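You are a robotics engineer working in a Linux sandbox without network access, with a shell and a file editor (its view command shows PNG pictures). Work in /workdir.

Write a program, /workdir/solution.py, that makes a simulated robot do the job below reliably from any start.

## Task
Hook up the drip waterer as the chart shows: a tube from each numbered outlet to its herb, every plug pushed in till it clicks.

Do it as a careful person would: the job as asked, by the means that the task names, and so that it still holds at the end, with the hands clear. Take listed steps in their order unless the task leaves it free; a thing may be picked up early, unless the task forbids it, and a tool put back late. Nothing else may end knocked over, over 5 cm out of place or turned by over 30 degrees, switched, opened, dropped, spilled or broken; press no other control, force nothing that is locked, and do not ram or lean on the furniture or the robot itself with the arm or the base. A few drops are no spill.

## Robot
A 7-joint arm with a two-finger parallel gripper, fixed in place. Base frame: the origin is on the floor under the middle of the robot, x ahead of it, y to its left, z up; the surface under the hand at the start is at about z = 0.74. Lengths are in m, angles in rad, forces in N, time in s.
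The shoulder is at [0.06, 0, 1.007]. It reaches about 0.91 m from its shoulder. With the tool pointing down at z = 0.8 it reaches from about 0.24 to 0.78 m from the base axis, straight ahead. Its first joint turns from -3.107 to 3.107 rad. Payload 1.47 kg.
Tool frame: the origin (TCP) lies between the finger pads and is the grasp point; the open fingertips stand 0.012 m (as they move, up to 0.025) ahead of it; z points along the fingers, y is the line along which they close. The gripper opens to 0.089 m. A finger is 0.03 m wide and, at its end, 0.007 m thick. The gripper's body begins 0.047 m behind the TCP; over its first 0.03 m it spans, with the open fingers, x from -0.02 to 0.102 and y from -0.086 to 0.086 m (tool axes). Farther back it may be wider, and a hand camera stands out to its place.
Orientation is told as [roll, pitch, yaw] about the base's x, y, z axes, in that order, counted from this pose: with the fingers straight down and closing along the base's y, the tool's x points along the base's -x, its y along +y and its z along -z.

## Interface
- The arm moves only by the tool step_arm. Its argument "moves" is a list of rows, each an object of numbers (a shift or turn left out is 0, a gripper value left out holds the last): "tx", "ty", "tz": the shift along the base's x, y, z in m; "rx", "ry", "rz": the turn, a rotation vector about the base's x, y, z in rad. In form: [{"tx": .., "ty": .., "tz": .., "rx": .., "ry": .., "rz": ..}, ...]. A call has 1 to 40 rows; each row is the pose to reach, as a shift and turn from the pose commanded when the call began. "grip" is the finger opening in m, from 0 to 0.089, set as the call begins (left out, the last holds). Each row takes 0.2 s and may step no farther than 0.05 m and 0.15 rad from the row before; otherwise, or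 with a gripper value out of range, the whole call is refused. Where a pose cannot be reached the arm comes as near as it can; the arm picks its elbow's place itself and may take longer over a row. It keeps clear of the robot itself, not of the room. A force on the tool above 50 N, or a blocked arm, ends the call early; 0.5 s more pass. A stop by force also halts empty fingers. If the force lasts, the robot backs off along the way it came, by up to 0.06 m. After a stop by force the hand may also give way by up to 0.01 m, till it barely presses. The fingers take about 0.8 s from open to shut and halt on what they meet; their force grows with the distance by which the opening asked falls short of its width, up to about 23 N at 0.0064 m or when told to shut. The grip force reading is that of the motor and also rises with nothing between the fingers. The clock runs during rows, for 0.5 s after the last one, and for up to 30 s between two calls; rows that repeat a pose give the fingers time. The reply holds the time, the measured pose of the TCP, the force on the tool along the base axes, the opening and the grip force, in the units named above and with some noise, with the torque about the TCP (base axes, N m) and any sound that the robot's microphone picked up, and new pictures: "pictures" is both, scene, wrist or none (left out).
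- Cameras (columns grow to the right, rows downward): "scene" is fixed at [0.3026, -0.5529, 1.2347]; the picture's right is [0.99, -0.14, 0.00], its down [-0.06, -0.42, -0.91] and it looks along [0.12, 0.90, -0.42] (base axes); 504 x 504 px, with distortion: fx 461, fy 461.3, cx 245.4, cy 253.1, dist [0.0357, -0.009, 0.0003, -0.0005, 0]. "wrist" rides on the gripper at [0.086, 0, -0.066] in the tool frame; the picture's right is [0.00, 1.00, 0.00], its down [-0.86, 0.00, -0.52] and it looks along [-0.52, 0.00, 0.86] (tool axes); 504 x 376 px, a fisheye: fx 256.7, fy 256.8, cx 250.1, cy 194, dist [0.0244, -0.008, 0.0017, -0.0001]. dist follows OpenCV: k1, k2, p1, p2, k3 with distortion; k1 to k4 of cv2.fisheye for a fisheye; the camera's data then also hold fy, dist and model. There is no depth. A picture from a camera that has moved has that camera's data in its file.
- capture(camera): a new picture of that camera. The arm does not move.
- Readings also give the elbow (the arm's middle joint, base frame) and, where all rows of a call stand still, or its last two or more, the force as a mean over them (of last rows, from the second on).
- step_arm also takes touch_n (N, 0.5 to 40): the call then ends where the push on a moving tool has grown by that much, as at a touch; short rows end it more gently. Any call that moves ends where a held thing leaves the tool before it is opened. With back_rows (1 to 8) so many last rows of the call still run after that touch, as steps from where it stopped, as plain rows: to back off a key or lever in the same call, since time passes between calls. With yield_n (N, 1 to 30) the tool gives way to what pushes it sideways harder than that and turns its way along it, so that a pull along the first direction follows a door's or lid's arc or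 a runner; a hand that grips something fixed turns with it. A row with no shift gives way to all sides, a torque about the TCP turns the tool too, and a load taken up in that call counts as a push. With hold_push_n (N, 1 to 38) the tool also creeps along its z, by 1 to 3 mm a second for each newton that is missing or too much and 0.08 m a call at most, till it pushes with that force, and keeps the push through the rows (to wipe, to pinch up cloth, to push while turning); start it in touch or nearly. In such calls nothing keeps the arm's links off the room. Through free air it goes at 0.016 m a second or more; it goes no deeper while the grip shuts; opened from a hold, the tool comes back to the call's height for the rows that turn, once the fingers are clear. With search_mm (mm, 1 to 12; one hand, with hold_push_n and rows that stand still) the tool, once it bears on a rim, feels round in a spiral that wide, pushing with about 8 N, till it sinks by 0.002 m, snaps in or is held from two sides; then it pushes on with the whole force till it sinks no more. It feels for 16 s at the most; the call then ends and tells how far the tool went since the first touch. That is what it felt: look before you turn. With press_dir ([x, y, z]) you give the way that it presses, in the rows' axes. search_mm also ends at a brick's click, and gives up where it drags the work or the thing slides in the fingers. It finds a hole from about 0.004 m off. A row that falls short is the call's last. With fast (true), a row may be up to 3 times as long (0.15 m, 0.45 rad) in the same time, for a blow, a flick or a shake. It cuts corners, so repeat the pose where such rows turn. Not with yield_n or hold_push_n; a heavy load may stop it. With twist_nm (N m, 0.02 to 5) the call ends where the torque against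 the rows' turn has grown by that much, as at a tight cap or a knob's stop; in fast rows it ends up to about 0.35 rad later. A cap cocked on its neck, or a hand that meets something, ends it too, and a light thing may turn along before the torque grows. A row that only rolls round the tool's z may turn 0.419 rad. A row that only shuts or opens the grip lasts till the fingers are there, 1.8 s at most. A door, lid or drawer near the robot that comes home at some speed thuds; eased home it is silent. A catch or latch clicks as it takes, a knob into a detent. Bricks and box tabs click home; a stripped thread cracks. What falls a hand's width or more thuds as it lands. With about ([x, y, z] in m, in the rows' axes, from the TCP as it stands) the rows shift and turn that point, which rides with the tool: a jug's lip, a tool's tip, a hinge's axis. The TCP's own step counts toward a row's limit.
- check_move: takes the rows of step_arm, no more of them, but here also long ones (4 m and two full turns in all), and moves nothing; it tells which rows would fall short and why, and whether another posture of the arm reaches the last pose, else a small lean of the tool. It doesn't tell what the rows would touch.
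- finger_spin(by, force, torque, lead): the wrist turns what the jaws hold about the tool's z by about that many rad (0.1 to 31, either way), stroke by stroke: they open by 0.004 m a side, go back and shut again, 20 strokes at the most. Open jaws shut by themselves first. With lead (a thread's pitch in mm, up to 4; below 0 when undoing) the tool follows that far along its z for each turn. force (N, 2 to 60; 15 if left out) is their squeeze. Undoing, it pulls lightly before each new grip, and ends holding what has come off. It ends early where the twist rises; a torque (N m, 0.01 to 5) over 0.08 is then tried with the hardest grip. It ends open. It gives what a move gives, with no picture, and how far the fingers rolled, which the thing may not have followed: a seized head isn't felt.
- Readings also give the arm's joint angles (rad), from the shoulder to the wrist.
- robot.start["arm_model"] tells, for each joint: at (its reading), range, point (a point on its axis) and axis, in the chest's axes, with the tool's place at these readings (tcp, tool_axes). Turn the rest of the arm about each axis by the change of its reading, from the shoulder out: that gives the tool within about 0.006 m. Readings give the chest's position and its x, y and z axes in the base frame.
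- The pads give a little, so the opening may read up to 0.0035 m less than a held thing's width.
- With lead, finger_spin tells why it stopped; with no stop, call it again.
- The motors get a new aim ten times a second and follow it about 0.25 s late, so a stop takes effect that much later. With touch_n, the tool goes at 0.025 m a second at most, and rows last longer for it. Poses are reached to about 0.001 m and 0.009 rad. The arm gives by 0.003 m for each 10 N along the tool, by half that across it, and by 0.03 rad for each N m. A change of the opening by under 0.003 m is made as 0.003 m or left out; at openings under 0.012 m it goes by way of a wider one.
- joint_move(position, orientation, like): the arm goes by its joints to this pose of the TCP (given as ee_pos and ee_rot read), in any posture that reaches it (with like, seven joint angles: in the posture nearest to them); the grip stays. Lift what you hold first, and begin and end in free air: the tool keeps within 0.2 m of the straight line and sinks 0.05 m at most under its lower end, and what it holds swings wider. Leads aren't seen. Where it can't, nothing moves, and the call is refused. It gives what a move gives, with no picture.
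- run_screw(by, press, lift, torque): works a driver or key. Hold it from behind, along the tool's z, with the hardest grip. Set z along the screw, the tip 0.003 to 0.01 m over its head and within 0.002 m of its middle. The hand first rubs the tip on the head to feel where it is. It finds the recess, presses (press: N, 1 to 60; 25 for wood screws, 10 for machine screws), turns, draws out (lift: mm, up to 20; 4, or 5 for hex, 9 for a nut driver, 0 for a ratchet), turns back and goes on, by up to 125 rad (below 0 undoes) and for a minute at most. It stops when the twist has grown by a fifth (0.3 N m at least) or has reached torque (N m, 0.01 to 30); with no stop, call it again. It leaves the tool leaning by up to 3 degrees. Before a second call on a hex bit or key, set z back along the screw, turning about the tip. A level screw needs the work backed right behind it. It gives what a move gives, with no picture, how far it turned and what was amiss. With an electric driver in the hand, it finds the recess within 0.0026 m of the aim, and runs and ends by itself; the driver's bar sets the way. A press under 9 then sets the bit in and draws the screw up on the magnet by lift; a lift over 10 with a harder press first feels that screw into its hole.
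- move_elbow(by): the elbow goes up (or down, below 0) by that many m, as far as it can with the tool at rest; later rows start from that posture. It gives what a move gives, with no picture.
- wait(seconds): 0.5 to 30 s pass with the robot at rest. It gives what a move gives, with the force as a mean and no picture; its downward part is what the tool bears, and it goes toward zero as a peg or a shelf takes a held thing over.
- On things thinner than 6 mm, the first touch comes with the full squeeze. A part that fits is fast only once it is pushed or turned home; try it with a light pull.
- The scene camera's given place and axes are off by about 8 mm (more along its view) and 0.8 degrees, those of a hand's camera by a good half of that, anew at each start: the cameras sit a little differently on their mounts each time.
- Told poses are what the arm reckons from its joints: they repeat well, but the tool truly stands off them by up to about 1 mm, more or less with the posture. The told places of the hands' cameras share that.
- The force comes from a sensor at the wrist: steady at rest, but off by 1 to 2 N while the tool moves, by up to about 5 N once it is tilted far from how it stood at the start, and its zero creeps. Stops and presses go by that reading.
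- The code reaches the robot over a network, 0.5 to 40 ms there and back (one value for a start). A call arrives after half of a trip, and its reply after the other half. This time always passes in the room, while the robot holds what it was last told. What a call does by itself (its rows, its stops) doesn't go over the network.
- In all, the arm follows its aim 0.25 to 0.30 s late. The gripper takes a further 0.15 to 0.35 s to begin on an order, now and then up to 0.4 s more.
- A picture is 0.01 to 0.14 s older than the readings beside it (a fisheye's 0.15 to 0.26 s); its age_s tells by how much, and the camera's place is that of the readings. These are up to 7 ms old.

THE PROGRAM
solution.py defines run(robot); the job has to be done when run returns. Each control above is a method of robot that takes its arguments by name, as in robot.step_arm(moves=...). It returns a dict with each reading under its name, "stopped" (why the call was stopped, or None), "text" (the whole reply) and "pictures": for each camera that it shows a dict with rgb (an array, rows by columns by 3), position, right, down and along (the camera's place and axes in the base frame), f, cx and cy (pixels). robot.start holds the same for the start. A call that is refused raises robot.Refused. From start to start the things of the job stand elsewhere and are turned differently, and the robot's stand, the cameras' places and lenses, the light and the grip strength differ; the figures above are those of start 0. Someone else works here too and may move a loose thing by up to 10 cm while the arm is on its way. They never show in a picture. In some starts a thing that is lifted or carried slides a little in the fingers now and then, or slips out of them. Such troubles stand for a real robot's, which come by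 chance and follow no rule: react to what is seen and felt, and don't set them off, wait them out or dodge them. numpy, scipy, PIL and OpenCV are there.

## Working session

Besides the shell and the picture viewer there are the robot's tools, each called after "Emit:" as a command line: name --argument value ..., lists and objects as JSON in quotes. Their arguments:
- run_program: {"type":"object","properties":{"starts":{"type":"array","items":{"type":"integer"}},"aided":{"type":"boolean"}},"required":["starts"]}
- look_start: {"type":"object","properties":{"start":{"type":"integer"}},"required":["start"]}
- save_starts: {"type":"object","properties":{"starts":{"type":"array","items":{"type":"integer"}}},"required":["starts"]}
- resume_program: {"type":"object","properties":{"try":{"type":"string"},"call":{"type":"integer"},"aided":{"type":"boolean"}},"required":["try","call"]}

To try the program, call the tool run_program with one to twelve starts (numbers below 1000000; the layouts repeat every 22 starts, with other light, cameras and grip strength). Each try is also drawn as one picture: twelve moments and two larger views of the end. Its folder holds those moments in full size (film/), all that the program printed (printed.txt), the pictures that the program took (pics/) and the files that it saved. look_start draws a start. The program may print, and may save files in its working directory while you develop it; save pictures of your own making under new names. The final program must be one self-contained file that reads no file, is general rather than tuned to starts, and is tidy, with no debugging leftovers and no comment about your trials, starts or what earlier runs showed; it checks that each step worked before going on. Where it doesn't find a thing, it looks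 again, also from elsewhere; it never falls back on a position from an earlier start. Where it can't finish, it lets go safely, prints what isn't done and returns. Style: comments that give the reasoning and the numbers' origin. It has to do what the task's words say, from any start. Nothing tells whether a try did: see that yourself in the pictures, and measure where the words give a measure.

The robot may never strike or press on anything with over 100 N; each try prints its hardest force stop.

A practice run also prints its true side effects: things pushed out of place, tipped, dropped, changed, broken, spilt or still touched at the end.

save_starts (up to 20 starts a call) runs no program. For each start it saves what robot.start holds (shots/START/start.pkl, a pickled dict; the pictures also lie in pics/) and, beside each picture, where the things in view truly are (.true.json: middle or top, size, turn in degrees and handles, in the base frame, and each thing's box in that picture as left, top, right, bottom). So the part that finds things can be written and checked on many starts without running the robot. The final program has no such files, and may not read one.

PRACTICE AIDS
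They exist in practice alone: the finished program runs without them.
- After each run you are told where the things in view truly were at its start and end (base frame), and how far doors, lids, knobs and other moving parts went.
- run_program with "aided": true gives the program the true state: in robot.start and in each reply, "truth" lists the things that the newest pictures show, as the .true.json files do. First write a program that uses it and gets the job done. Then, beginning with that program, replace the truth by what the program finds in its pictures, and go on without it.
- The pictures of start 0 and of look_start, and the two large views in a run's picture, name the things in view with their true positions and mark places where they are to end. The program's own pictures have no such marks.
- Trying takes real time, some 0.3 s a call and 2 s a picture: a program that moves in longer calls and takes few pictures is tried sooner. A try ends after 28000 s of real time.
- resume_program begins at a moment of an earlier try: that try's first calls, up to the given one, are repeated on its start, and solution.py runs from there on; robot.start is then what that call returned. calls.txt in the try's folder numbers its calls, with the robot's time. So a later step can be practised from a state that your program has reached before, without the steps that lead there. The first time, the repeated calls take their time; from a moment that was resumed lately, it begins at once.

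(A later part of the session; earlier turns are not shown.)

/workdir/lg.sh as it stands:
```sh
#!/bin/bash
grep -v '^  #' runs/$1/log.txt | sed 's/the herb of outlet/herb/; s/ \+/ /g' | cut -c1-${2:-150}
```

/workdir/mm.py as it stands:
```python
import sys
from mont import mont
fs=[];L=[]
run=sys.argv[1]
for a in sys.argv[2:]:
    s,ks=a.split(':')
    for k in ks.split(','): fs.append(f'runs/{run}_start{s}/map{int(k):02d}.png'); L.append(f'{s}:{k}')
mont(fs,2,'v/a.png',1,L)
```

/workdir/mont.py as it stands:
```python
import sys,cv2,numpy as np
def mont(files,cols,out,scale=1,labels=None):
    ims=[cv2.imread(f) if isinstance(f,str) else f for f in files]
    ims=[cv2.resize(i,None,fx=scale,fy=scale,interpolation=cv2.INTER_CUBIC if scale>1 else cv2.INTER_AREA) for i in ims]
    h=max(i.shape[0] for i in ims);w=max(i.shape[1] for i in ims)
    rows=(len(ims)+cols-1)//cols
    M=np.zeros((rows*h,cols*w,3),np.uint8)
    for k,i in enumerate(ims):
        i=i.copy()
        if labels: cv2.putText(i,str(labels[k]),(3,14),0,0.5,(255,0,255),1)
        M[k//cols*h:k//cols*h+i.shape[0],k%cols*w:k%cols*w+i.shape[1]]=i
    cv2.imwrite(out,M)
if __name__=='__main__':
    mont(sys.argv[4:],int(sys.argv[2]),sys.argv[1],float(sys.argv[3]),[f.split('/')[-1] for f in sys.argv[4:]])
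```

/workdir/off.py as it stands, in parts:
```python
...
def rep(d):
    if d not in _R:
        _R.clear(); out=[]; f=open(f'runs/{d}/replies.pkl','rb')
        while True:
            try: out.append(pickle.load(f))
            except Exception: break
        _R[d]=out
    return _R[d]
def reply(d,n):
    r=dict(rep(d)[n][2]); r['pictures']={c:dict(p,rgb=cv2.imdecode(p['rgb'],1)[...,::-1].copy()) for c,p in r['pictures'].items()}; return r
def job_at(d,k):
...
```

```bash
cd /workdir && show(){ awk -v a="^stock $2 " -v b="^stock $(($2+1)) " '$0~a{f=1} $0~b{f=0} f' runs/$1/log.txt | awk '{print} /^SETBACK|^by top/{exit}' | sed "s/ \+/ /g; s/stopped in row/stop/; s/: the force.*//" | cut -c1-170 | tail -$3; }; show 029_start36 8 12; show 029_start36 9 10; show 029_start42 5 5;  show 029_start42 6 5; show 029_start42 7 9; python mm.py 029 36:8,9 42:5,7
```

```text
== next outlet 2 [-0.08 0.041 0.747] 78 1.0
rearrange 0 [(0.64, 0.018), (0.65, 0.0), (1.68, 5), (4.52, 19), (4.79, 14), (5.52, 25), (5.88, 31), (5.98, 38)]
 #362 step n20 {'grip': 0.089} PIC t1173/2817 [0.3589, 0.2181, 0.8959] F [0.5, 0.0, 0.4] o 0.089 j [-0.3, -0.4, 0.8, 2.6, 0.6, 0.9, -1.3] 
 #363 step n4 {'grip': 0.089} PIC t1174/2819 [0.439, 0.2234, 0.895] F [0.5, 0.1, 0.3] o 0.089 j [-0.4, -0.1, 0.9, 2.4, 0.3, 0.8, -1.2] 
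close 0.88 [-0.5 -0.1 -0.5] z 6.1 turn -0 pitch -2
 #364 step n7 {'grip': 0.021} t1176/2821 [0.452, 0.3128, 0.8946] F [0.7, -0.2, 0.3] o 0.0208 j [-0.2, 0.3, 0.9, 2.0, -0.3, 1.0, -0.5] 
 #365 step n6 t1178/2824 [0.4515, 0.3128, 0.7826] F [0.8, -0.1, 0.4] o 0.0208 j [-0.1, 0.5, 0.8, 2.1, -0.6, 0.7, -0.4] 
 #366 step n8 {'touch_n': 3} t1180/2832 [0.4528, 0.3135, 0.771] F [0.3, 0.0, 1.1] o 0.0208 j [-0.0, 0.6, 0.7, 2.1, -0.6, 0.7, -0.3] 
touch [0.6 0.5 0.3] False
 #367 step n1 {'grip': 0.0} t1182/2839 [0.4528, 0.3135, 0.7711] F [0.5, -0.2, 0.6] o 0.0147 j [-0.0, 0.6, 0.7, 2.1, -0.6, 0.7, -0.3] 
grip 0.0147
by top [-0.0391 0.0083 0. ] 13
rearrange 0 [(0.62, 0.0), (1.56, 22), (1.59, 24), (1.96, 31), (2.31, 38), (2.86, 0.018), (4.5, 7), (4.78, 10)]
 #392 step n18 {'grip': 0.089} PIC t1247/2941 [0.3528, 0.2192, 0.8943] F [0.6, -0.3, 0.0] o 0.089 j [1.0, -0.4, -0.4, 2.6, -0.0, 0.7, -0.7] 
 #393 step n4 {'grip': 0.089} PIC t1249/2943 [0.4335, 0.224, 0.8952] F [0.3, -0.3, -0.2] o 0.089 j [1.0, -0.1, -0.5, 2.4, 0.1, 0.7, -0.9] 
close 0.88 [-0.5 0.3 -2. ] z 4.9 turn -1 pitch -2
 #394 step n6 {'grip': 0.021} t1250/2944 [0.4472, 0.2953, 0.896] F [0.4, 0.1, -0.1] o 0.0208 j [1.1, 0.1, -0.4, 2.1, 0.1, 0.9, -0.7] 
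 #395 step n6 t1252/2947 [0.4484, 0.2947, 0.7823] F [0.4, -0.5, 0.0] o 0.0208 j [1.1, 0.4, -0.4, 2.2, 0.2, 0.6, -0.9] 
 #396 step n8 {'touch_n': 3} t1254/2953 [0.449, 0.2951, 0.776] F [0.0, -0.3, 1.4] o 0.0208 j [1.0, 0.4, -0.4, 2.2, 0.3, 0.6, -0.9] stop 7
 #397 step n6 {'touch_n': 3} t1255/2958 [0.4488, 0.2952, 0.776] F [0.6, -0.5, 1.1] o 0.0208 j [1.0, 0.4, -0.4, 2.2, 0.3, 0.6, -0.9] stop 4
touch [0.5 0. 5.3] True
SETBACK a plug could not be picked out
 #228 step n22 {'grip': 0.089} PIC t714/1775 [0.3498, 0.6003, 0.8701] F [-0.1, -1.0, 0.7] o 0.0889 j [0.7, 0.5, 0.4, 2.0, -0.2, 0.0, -0.1] 
 #229 step n4 {'grip': 0.089} PIC t716/1776 [0.4301, 0.5956, 0.8698] F [-0.3, -1.2, 0.8] o 0.0889 j [0.5, 0.7, 0.5, 1.8, -0.2, 0.1, -0.3] 
close 0.85 [-0.7 2.9 2.2] z 8.7 turn -1 pitch -3
free 0.03 None
SETBACK a plug could not be gripped where it lay
 #243 step n5 {'grip': 0.089} PIC t755/1815 [0.2815, 0.5835, 0.8688] F [0.3, -1.4, 0.6] o 0.0889 j [0.6, 0.5, 0.7, 2.1, 0.5, 0.1, -1.0] 
 #244 step n4 {'grip': 0.089} PIC t757/1817 [0.3622, 0.5782, 0.87] F [-0.1, -1.5, 0.3] o 0.0889 j [0.5, 0.5, 0.6, 2.0, 0.5, 0.2, -1.1] 
close 0.87 [-1.2 3. 2.1] z 9.2 turn -0 pitch -3
free 0.03 None
SETBACK a plug could not be gripped where it lay
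 #257 step n13 {'grip': 0.089} PIC t793/1854 [0.427, -0.0404, 0.8949] F [-0.3, -0.4, 0.2] o 0.0889 j [0.1, -0.3, -0.3, 2.5, 0.1, 0.8, -1.5] 
 #258 step n4 {'grip': 0.089} PIC t795/1855 [0.349, -0.0349, 0.8954] F [-0.3, -0.2, 0.4] o 0.0889 j [0.0, -0.6, -0.3, 2.8, 0.0, 0.9, -1.5] 
close 0.87 [0.4 1.9 0.3] z 7.5 turn 1 pitch -3
 #259 step n6 {'grip': 0.021} t797/1857 [0.3701, 0.0367, 0.8954] F [-0.4, 0.2, 0.3] o 0.0211 j [0.1, -0.5, -0.0, 2.7, -0.0, 0.9, -1.2] 
 #260 step n6 t798/1860 [0.3705, 0.0366, 0.7827] F [0.4, -0.3, 0.8] o 0.0216 j [0.1, -0.1, -0.0, 2.8, -0.0, 0.4, -1.2] 
 #261 step n9 {'touch_n': 3} t800/1865 [0.3711, 0.0364, 0.7802] F [0.3, 0.1, 0.9] o 0.0216 j [0.1, -0.1, -0.0, 2.8, 0.0, 0.4, -1.2] stop 4
 #262 step n10 {'touch_n': 3} t801/1870 [0.371, 0.0365, 0.7802] F [0.2, -0.1, 1.2] o 0.0216 j [0.1, -0.1, -0.0, 2.8, 0.0, 0.4, -1.2] stop 3
touch [ 0.5 -0.2 9.5] True
SETBACK a plug could not be picked out
```

View /workdir/v/a.png

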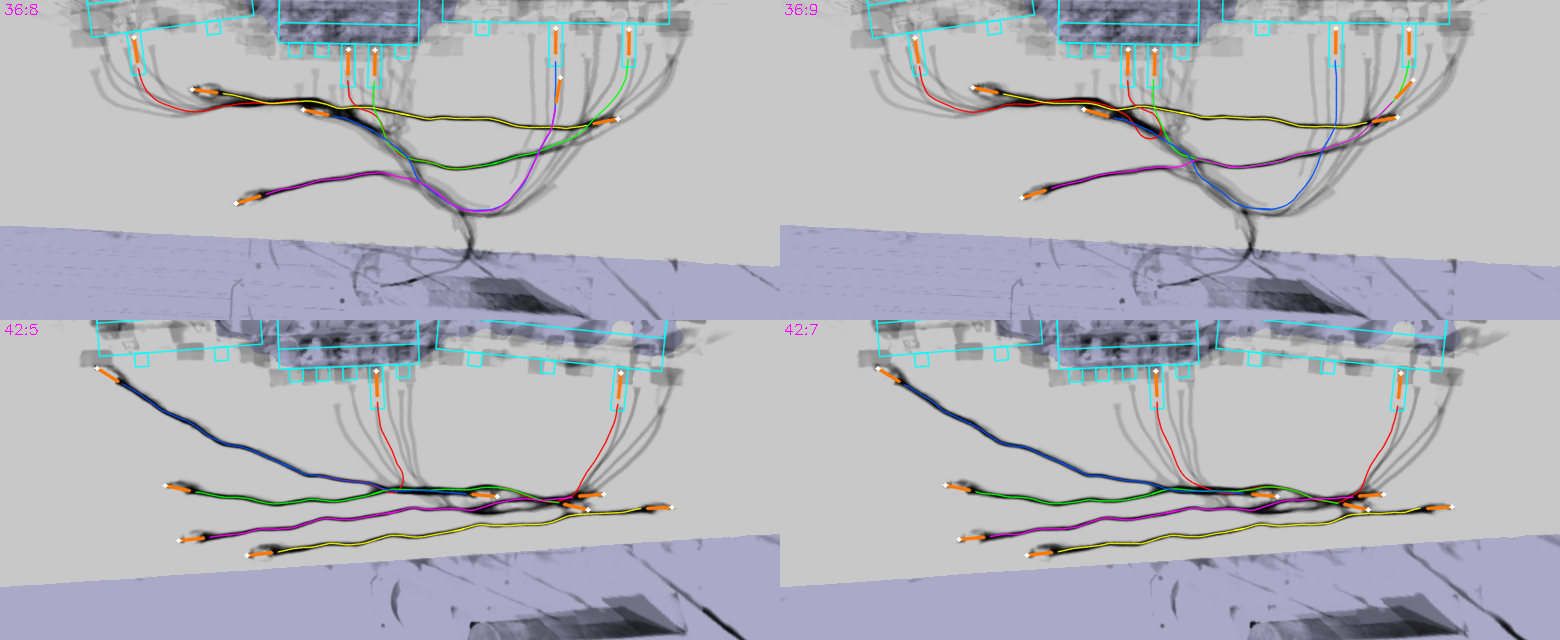

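```bash
cd /workdir && python mm.py 029 36:1,2,3,6 41:1,3,7,11 38:1,8; ./lg.sh 029_start38 170 | grep -v '^twist\|^cube\|^felt\|^in hand\|^touch\|^grip\|^enter\|^free\|^close'
```

```text
mount [ 0.0029 -0.0057 -0.0033 -0.0065 0.002 0.0102]
stock 1 views 6 hid 0 [(29, 107, ''), (35, 122, ''), (23, 52, ''), (27, 52, ''), (28, 107, '')] boxes [[-4, 7], [35, -297], [27, 269]]
== next herb 4 [-0.154 -0.297 0.746] -99 0.0
SETBACK a plug did not click into herb 4
stock 2 views 6 hid 0 [(26, 274, ''), (32, 274, ''), (34, 174, ''), (25, 174, ''), (27, 183, '')] boxes [[-4, 7], [34, -298], [27, 269]]
== next herb 4 [ 0.004 -0.404 0.793] -11 0.67
SETBACK a tube caught on the way
stock 3 views 6 hid 0 [(27, 279, ''), (37, 272, ''), (32, 171, ''), (29, 171, ''), (26, 286, '')] boxes [[-4, 7], [34, -297], [26, 269]]
== next herb 4 [ 0.004 -0.403 0.794] -12 0.68
SETBACK a plug did not click into herb 4
stock 4 views 6 hid 0 [(27, 177, ''), (25, 285, ''), (35, 284, ''), (25, 177, ''), (25, 293, '')] boxes [[-4, 7], [34, -299], [26, 269]]
== next herb 4 [-0.069 -0.401 0.747] -82 0.0
stock 5 views 6 hid 0 [(32, 82, 'S'), (29, 82, ''), (26, 285, ''), (34, 283, ''), (25, 228, '')] boxes [[-4, 7], [35, -299], [26, 269]]
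== next outlet 4 [-0.184 0.106 0.746] 94 0.0
stock 6 views 6 hid 0 [(42, 88, 'SS'), (23, 88, ''), (27, 315, ''), (35, 263, ''), (22, 263, '')] boxes [[-4, 7], [35, -299], [27, 269]]
== next herb 3 [-0.029 0.368 0.747] 89 0.0
SETBACK something is in the way of a socket
stock 7 views 11 hid 0 [(34, 97, 'SS'), (21, 97, ''), (29, 154, ''), (25, 18, ''), (20, 18, '')] boxes [[-1, -2], [35, -299], [24, 267]]
== next herb 2 [-0.026 -0.36 0.748] -88 0.0
stock 8 views 6 hid 0 [(36, 108, 'SS'), (29, 169, 'S'), (22, 108, ''), (29, 35, ''), (22, 35, '')] boxes [[-1, -2], [34, -298], [23, 267]]
== next outlet 2 [-0.099 0.213 0.747] 86 0.0
stock 9 views 6 hid 0 [(71, 242, 'SS'), (48, 116, 'SS'), (26, 116, ''), (28, 52, ''), (21, 52, '')] boxes [[5, 0], [35, -299], [24, 267]]
== next herb 3 [-0.087 0.408 0.747] 68 1.0
rearrange 0 [(4.83, 52), (5.09, 4), (5.58, 51), (5.87, 39), (6.41, 37), (6.62, 10), (7.51, 28), (7.52, 18)]
by tube [-0.081 -0.003 0.743] [-0.0796 -0.0408 0. ] 0.7903 0.0 0.021
stock 10 views 6 hid 0 [(48, 282, 'SS'), (40, 121, 'SS'), (22, 121, ''), (27, 53, ''), (24, 53, '')] boxes [[5, 1], [35, -299], [24, 267]]
== next herb 3 [-0.107 0.395 0.747] 85 1.0
rearrange 0 [(3.04, 31), (3.25, 24), (3.27, 16), (3.31, 17), (4.53, 38), (5.53, 45), (6.23, 3), (6.84, 52), (7.0, 64)]
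by tube [-0.137 0.132 0.743] [ 0.0826 -0.2592 0. ] 0.8686 0.0025 0.021
stock 11 views 11 hid 0 [(110, 184, 'SS'), (46, 119, 'SS'), (27, 119, ''), (48, 22, ''), (29, 22, '')] boxes [[5, 0], [35, -299], [24, 268]]
== next herb 3 [-0.075 0.142 0.747] 104 1.0
rearrange 0 [(0.24, 0.0), (0.54, 0.018), (2.54, -0.018), (2.77, 38), (2.85, 5), (2.96, 31), (2.97, 26), (3.13, 63), (5.43, 50), (5.85, 57)]
by top [-0.0268 0.0242 0. ] 6
stock 12 views 11 hid 0 [(52, 241, 'SS'), (48, 122, 'SS'), (25, 122, ''), (38, 22, ''), (25, 22, '')] boxes [[5, 1], [35, -299], [24, 267]]
== next herb 3 [-0.068 0.178 0.747] 59 0.44
SETBACK something is in the way of a socket
stock 13 views 6 hid 0 [(52, 275, 'SS'), (44, 123, 'SS'), (27, 123, ''), (31, 142, ''), (31, 142, '')] boxes [[5, 0], [35, -298], [25, 264]]
== next herb 3 [-0.103 0.168 0.747] 102 0.0
SETBACK something is in the way of a socket
```

View /workdir/v/a.png

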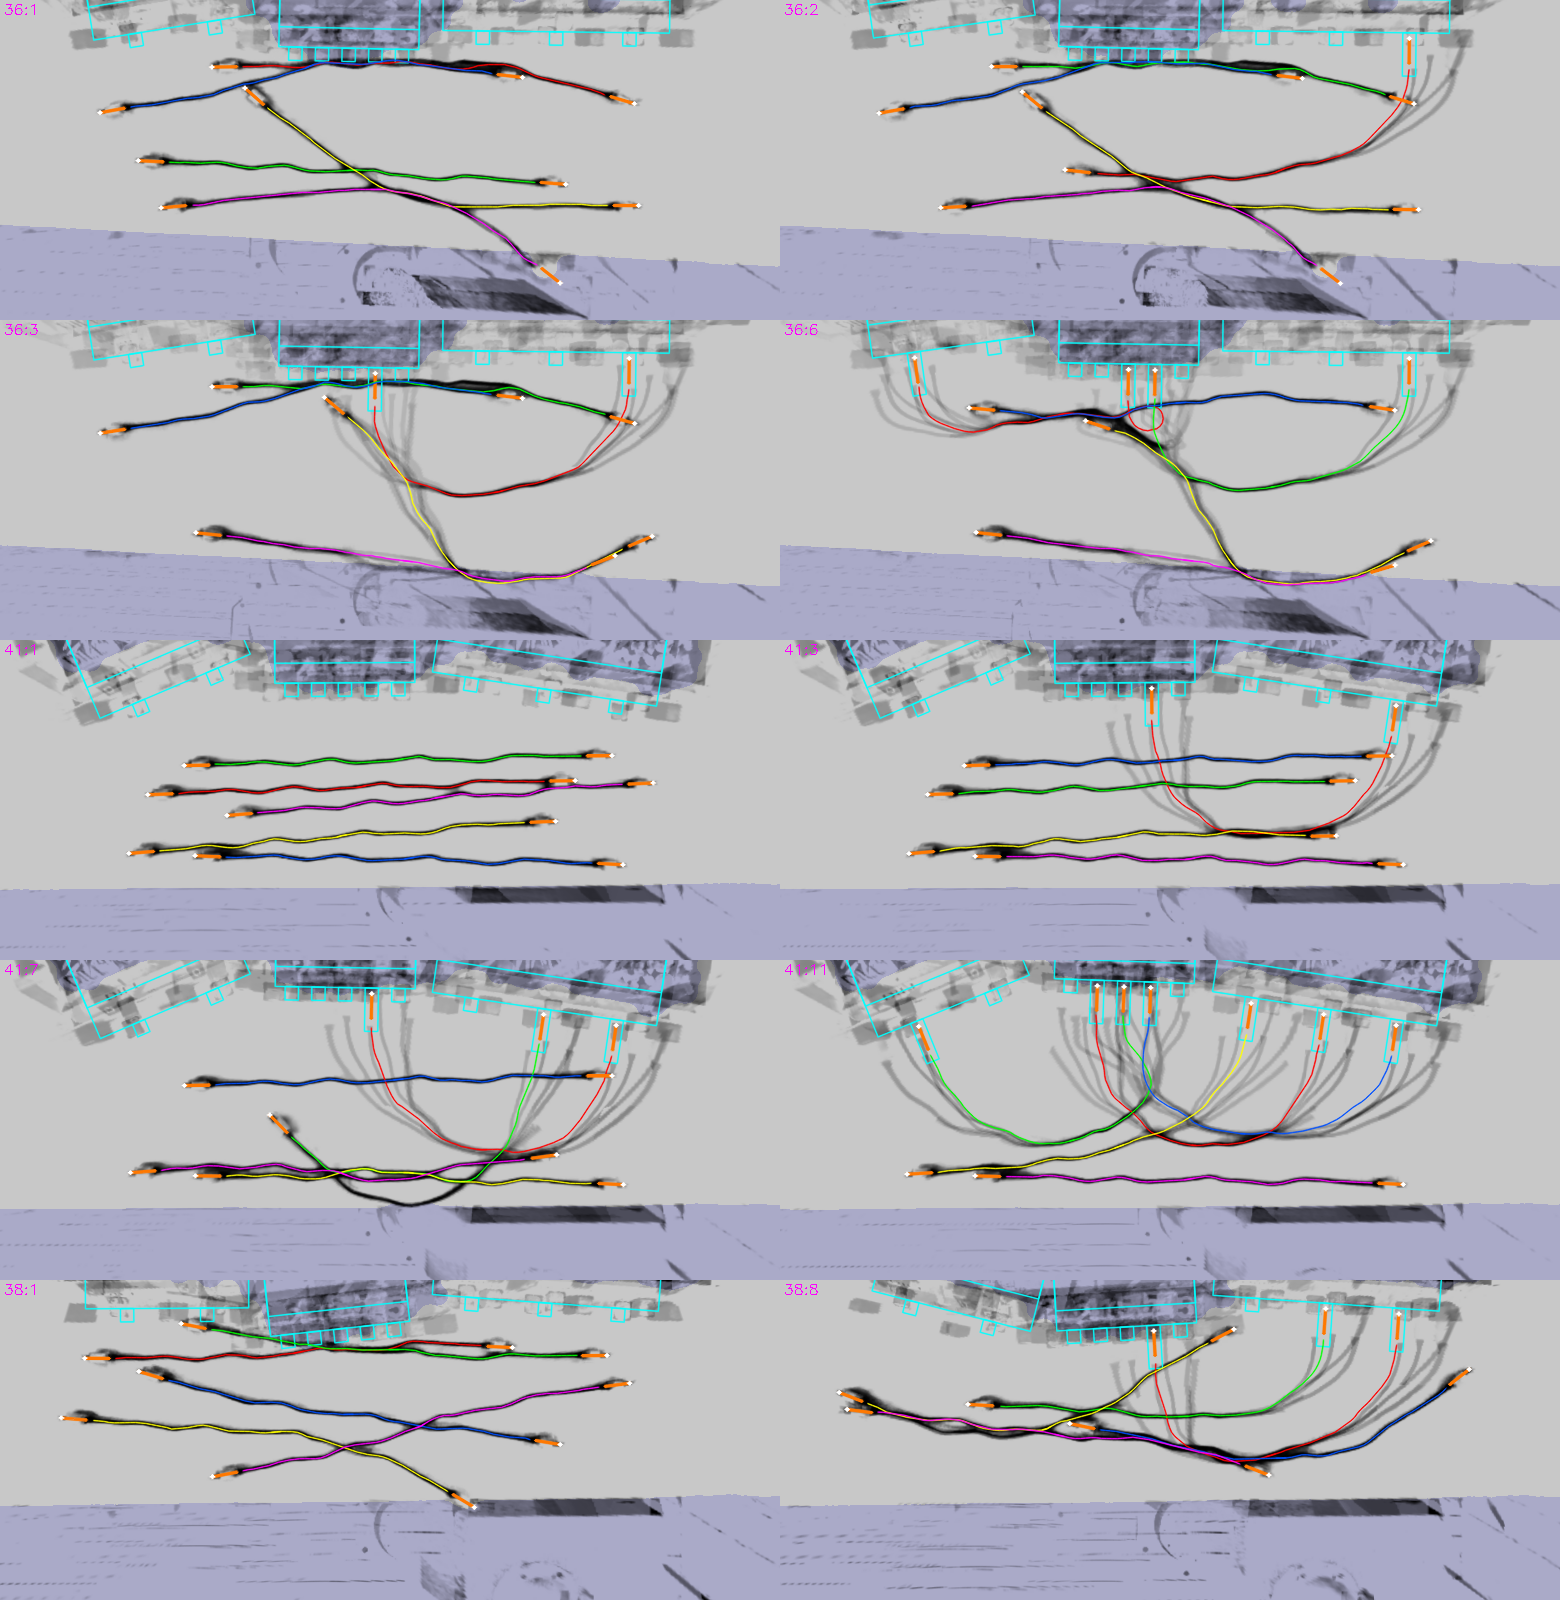

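```bash
cd /workdir && awk '/^stock 6 /{f=1} /^stock 7 /{f=0} f' runs/029_start38/log.txt | awk '{print} /^SETBACK/{exit}' | sed "s/{.about.*}//; s/ \+/ /g; s/stopped in row/stop/; s/: the force.*//" | cut -c1-150 | grep -v '^twist' | tail -42
```

```text
 #256 step n19 t834/1918 [0.665, -0.4113, 0.823] F [1.9, 7.3, 0.7] o 0.0144 j [-0.3, 0.8, -0.3, 1.5, 0.4, 0.3, 0.8] 
 #257 step n7 {'touch_n': np.float64(12.063284053498517)} t836/1921 [0.6649, -0.4112, 0.823] F [5.5, 2.0, -1.7] o 0.0144 j [-0.3, 0.8, -0.3, 1.5, 0.4,
 #258 step n7 {'touch_n': np.float64(6.632809606041046)} t838/1925 [0.6635, -0.4102, 0.824] F [5.0, -0.9, -1.0] o 0.0144 j [-0.3, 0.8, -0.3, 1.6, 0.4,
 #259 step n7 {'touch_n': 6} t840/1928 [0.6621, -0.4089, 0.8245] F [4.4, -2.7, -0.6] o 0.0144 j [-0.3, 0.8, -0.3, 1.6, 0.4, 0.3, 0.8] 
 #260 step n19 t844/1939 [0.6615, -0.4059, 0.8243] F [1.0, -2.3, 0.5] o 0.0144 j [-0.3, 0.8, -0.4, 1.6, 0.5, 0.3, 0.8] 
 #261 step n7 {'touch_n': 6} t846/1943 [0.6607, -0.4042, 0.8245] F [1.3, -5.8, 0.1] o 0.0144 j [-0.3, 0.8, -0.4, 1.6, 0.5, 0.3, 0.8] 
 #262 step n19 t850/1955 [0.6619, -0.3963, 0.8223] F [-0.1, 1.9, 0.9] o 0.0144 j [-0.2, 0.8, -0.4, 1.6, 0.6, 0.3, 0.7] 
 #263 step n7 {'touch_n': np.float64(6.179874879145497)} t852/1959 [0.6622, -0.3934, 0.8218] F [-0.1, 1.4, 1.0] o 0.0144 j [-0.2, 0.8, -0.4, 1.6, 0.6,
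 #264 step n7 {'touch_n': np.float64(6.058902833592839)} t854/1963 [0.6618, -0.3892, 0.8218] F [-0.3, 1.3, 1.2] o 0.0144 j [-0.2, 0.8, -0.4, 1.6, 0.6,
 #265 step n7 {'touch_n': 6} t856/1968 [0.6619, -0.3853, 0.8218] F [-0.1, 1.3, 0.8] o 0.0144 j [-0.2, 0.8, -0.4, 1.6, 0.6, 0.3, 0.7] 
 #266 step n9 {'touch_n': 8} PIC t860/1977 [0.661, -0.3456, 0.866] F [-0.5, 1.2, 0.8] o 0.0144 j [-0.1, 0.7, -0.5, 1.7, 0.5, 0.4, 0.8] 
in hand 0.76 -3.0 0.2
cube 0.25 [-1.2 0.8]
 #267 step n5 {'touch_n': 6} PIC t862/1985 [0.6629, -0.3867, 0.8448] F [-0.3, 1.4, 0.9] o 0.0144 j [-0.2, 0.8, -0.4, 1.6, 0.5, 0.4, 0.7] 
cube 0.54 [ 0.1 -0.6]
 #268 step n6 {'touch_n': 4} t864/1989 [0.6614, -0.4, 0.8457] F [-0.3, 1.6, 0.7] o 0.0144 j [-0.2, 0.8, -0.4, 1.6, 0.5, 0.4, 0.7] 
 #269 step n35 {'touch_n': 1} t869/1999 [0.6615, -0.4002, 0.837] F [-0.3, 1.5, 1.3] o 0.0144 j [-0.2, 0.8, -0.4, 1.6, 0.6, 0.4, 0.7] stop 20
felt -0.1
 #270 step n9 t871/2004 [0.6617, -0.3917, 0.8219] F [-0.4, 1.4, 0.9] o 0.0144 j [-0.2, 0.8, -0.4, 1.6, 0.6, 0.3, 0.7] 
 #271 step n19 t875/2016 [0.6631, -0.3997, 0.8207] F [1.2, 5.0, -0.7] o 0.0144 j [-0.2, 0.8, -0.4, 1.6, 0.6, 0.3, 0.7] 
enter [-7.7 1.4 -1.4] [-3.6 1.5 -1.6]
 #272 step n19 t880/2028 [0.6633, -0.403, 0.8223] F [1.8, 5.2, 1.5] o 0.0144 j [-0.2, 0.8, -0.5, 1.6, 0.6, 0.4, 0.7] 
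 #273 step n19 t884/2042 [0.6644, -0.4045, 0.8223] F [1.5, 5.1, 1.3] o 0.0144 j [-0.2, 0.8, -0.5, 1.5, 0.7, 0.4, 0.6] 
 #274 step n19 t888/2054 [0.6651, -0.4067, 0.8229] F [2.3, 5.8, 1.8] o 0.0144 j [-0.2, 0.8, -0.5, 1.5, 0.7, 0.4, 0.6] 
 #275 step n19 t893/2065 [0.6655, -0.4086, 0.8228] F [1.6, 7.1, 2.1] o 0.0144 j [-0.2, 0.9, -0.5, 1.5, 0.7, 0.4, 0.6] 
 #276 step n19 t897/2078 [0.6597, -0.4164, 0.8184] F [-3.8, 1.5, -4.3] o 0.0144 j [-0.2, 0.9, -0.5, 1.5, 0.7, 0.4, 0.6] 
 #277 step n7 {'touch_n': np.float64(6.018626204451523)} t899/2082 [0.6624, -0.4116, 0.8224] F [-0.3, 1.3, 0.7] o 0.0144 j [-0.2, 0.9, -0.5, 1.5, 0.7,
 #278 step n19 t903/2095 [0.6622, -0.4071, 0.8224] F [-0.4, 1.2, 0.7] o 0.0144 j [-0.2, 0.9, -0.5, 1.5, 0.7, 0.4, 0.6] 
 #279 step n7 {'touch_n': np.float64(6.080546543882317)} t905/2099 [0.6627, -0.4029, 0.8225] F [-0.4, 1.3, 0.9] o 0.0144 j [-0.1, 0.8, -0.5, 1.6, 0.7,
 #280 step n7 {'touch_n': 6} t907/2103 [0.6626, -0.3993, 0.822] F [-0.2, 1.2, 0.8] o 0.0144 j [-0.1, 0.8, -0.5, 1.6, 0.7, 0.4, 0.6] 
 #281 step n7 {'touch_n': 6} t909/2107 [0.6628, -0.3953, 0.8222] F [-0.3, 1.2, 0.7] o 0.0144 j [-0.1, 0.8, -0.5, 1.6, 0.7, 0.4, 0.6] 
 #282 step n7 {'touch_n': np.float64(6.020364980564352)} t911/2111 [0.6631, -0.3916, 0.8218] F [-0.3, 1.1, 0.9] o 0.0144 j [-0.1, 0.8, -0.5, 1.6, 0.7,
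 #283 step n7 {'touch_n': 6} t913/2114 [0.6631, -0.3876, 0.8218] F [-0.3, 1.2, 0.8] o 0.0144 j [-0.1, 0.8, -0.5, 1.6, 0.7, 0.4, 0.6] 
 #284 step n9 {'touch_n': 8} PIC t916/2124 [0.6617, -0.347, 0.8656] F [-0.5, 1.3, 0.6] o 0.0144 j [0.0, 0.7, -0.6, 1.7, 0.7, 0.4, 0.7] 
in hand 0.75 -5.7 0.8
cube 0.11 [ 8.7 -5.8]
 #285 step n20 {'touch_n': 6} PIC t920/2131 [0.67, -0.3778, 0.8523] F [-1.6, 0.8, 0.5] o 0.0144 j [-0.3, 1.3, -0.7, 0.4, 0.3, 1.5, 1.0] 
 #286 step n3 {'touch_n': 8} t921/2135 [0.6685, -0.3773, 0.8745] F [-1.5, 1.0, 0.3] o 0.0144 j [-0.3, 1.3, -0.5, 0.4, 0.1, 1.5, 1.0] 
 #287 step n6 {'touch_n': 8} t924/2142 [0.6381, -0.348, 0.8754] F [-0.9, 0.9, 0.7] o 0.0144 j [-0.2, 0.8, -0.4, 1.3, 0.0, 1.0, 1.3] 
 #288 step n10 {'touch_n': 5} t928/2152 [0.6378, -0.3482, 0.7793] F [-1.2, 1.0, 0.4] o 0.0144 j [-0.2, 0.9, -0.4, 1.4, 0.0, 0.8, 1.3] 
 #289 step n4 {'touch_n': 3} t929/2156 [0.6378, -0.3481, 0.7717] F [-1.1, 0.9, 1.1] o 0.0144 j [-0.2, 0.9, -0.4, 1.4, 0.0, 0.8, 1.3] 
SETBACK something is in the way of a socket
```

```bash
cd /workdir && python - <<'E'
from off import *
d='029_start38'; R=rep(d)
for n in range(236,292):
    name,kw,r=R[n]
    if r.get('pictures'):
        print(n,[(t['name'][:8],t['centre'],t['yaw'],t['tilt']) for t in r['truth'] if 'short' in t['name'] or 'waterer' in t['name']])
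print(R[276][2]['text'][:900])
cv2.imwrite('v/a.png',np.hstack([reply(d,n)['pictures']['wrist']['rgb'][...,::-1] for n in (267,284)]))
E
```

```text
236 [('short he', [0.613, -0.507, 0.826], -180.0, 0)]
237 [('short he', [0.613, -0.507, 0.826], -180.0, 0)]
244 [('short he', [0.613, -0.507, 0.826], -180.0, 0)]
245 [('short he', [0.613, -0.507, 0.826], 180.0, 0)]
266 [('short he', [0.613, -0.506, 0.826], -180.0, 0)]
267 [('short he', [0.613, -0.506, 0.826], -180.0, 0)]
284 [('short he', [0.591, -0.502, 0.826], 165.0, 0)]
285 [('short he', [0.591, -0.502, 0.826], 165.0, 0)]
clock: 897.1
ee_pos: [0.6597, -0.4164, 0.8184]
ee_rot: [-0.43, 0.277, 1.429]
wrist_force: [-3.8, 1.5, -4.3]
mean force: [-3.89, 1.44, -4.09]
moment: [0.0, 0.12, -0.15]
opening: 0.0144
finger_force: 26.3
joint angles: [-0.188, 0.866, -0.501, 1.511, 0.705, 0.398, 0.62]
elbow: [0.3039, -0.0722, 1.162]
joints allow a turn about the tool's z of: [2.618, -4.712]
chest position: [0.0, -0.0, 1.0071]
chest axes: [[1.0, 0.0, 0.0], [0.0, 1.0, 0.0001], [0.0, -0.0001, 1.0]]
```

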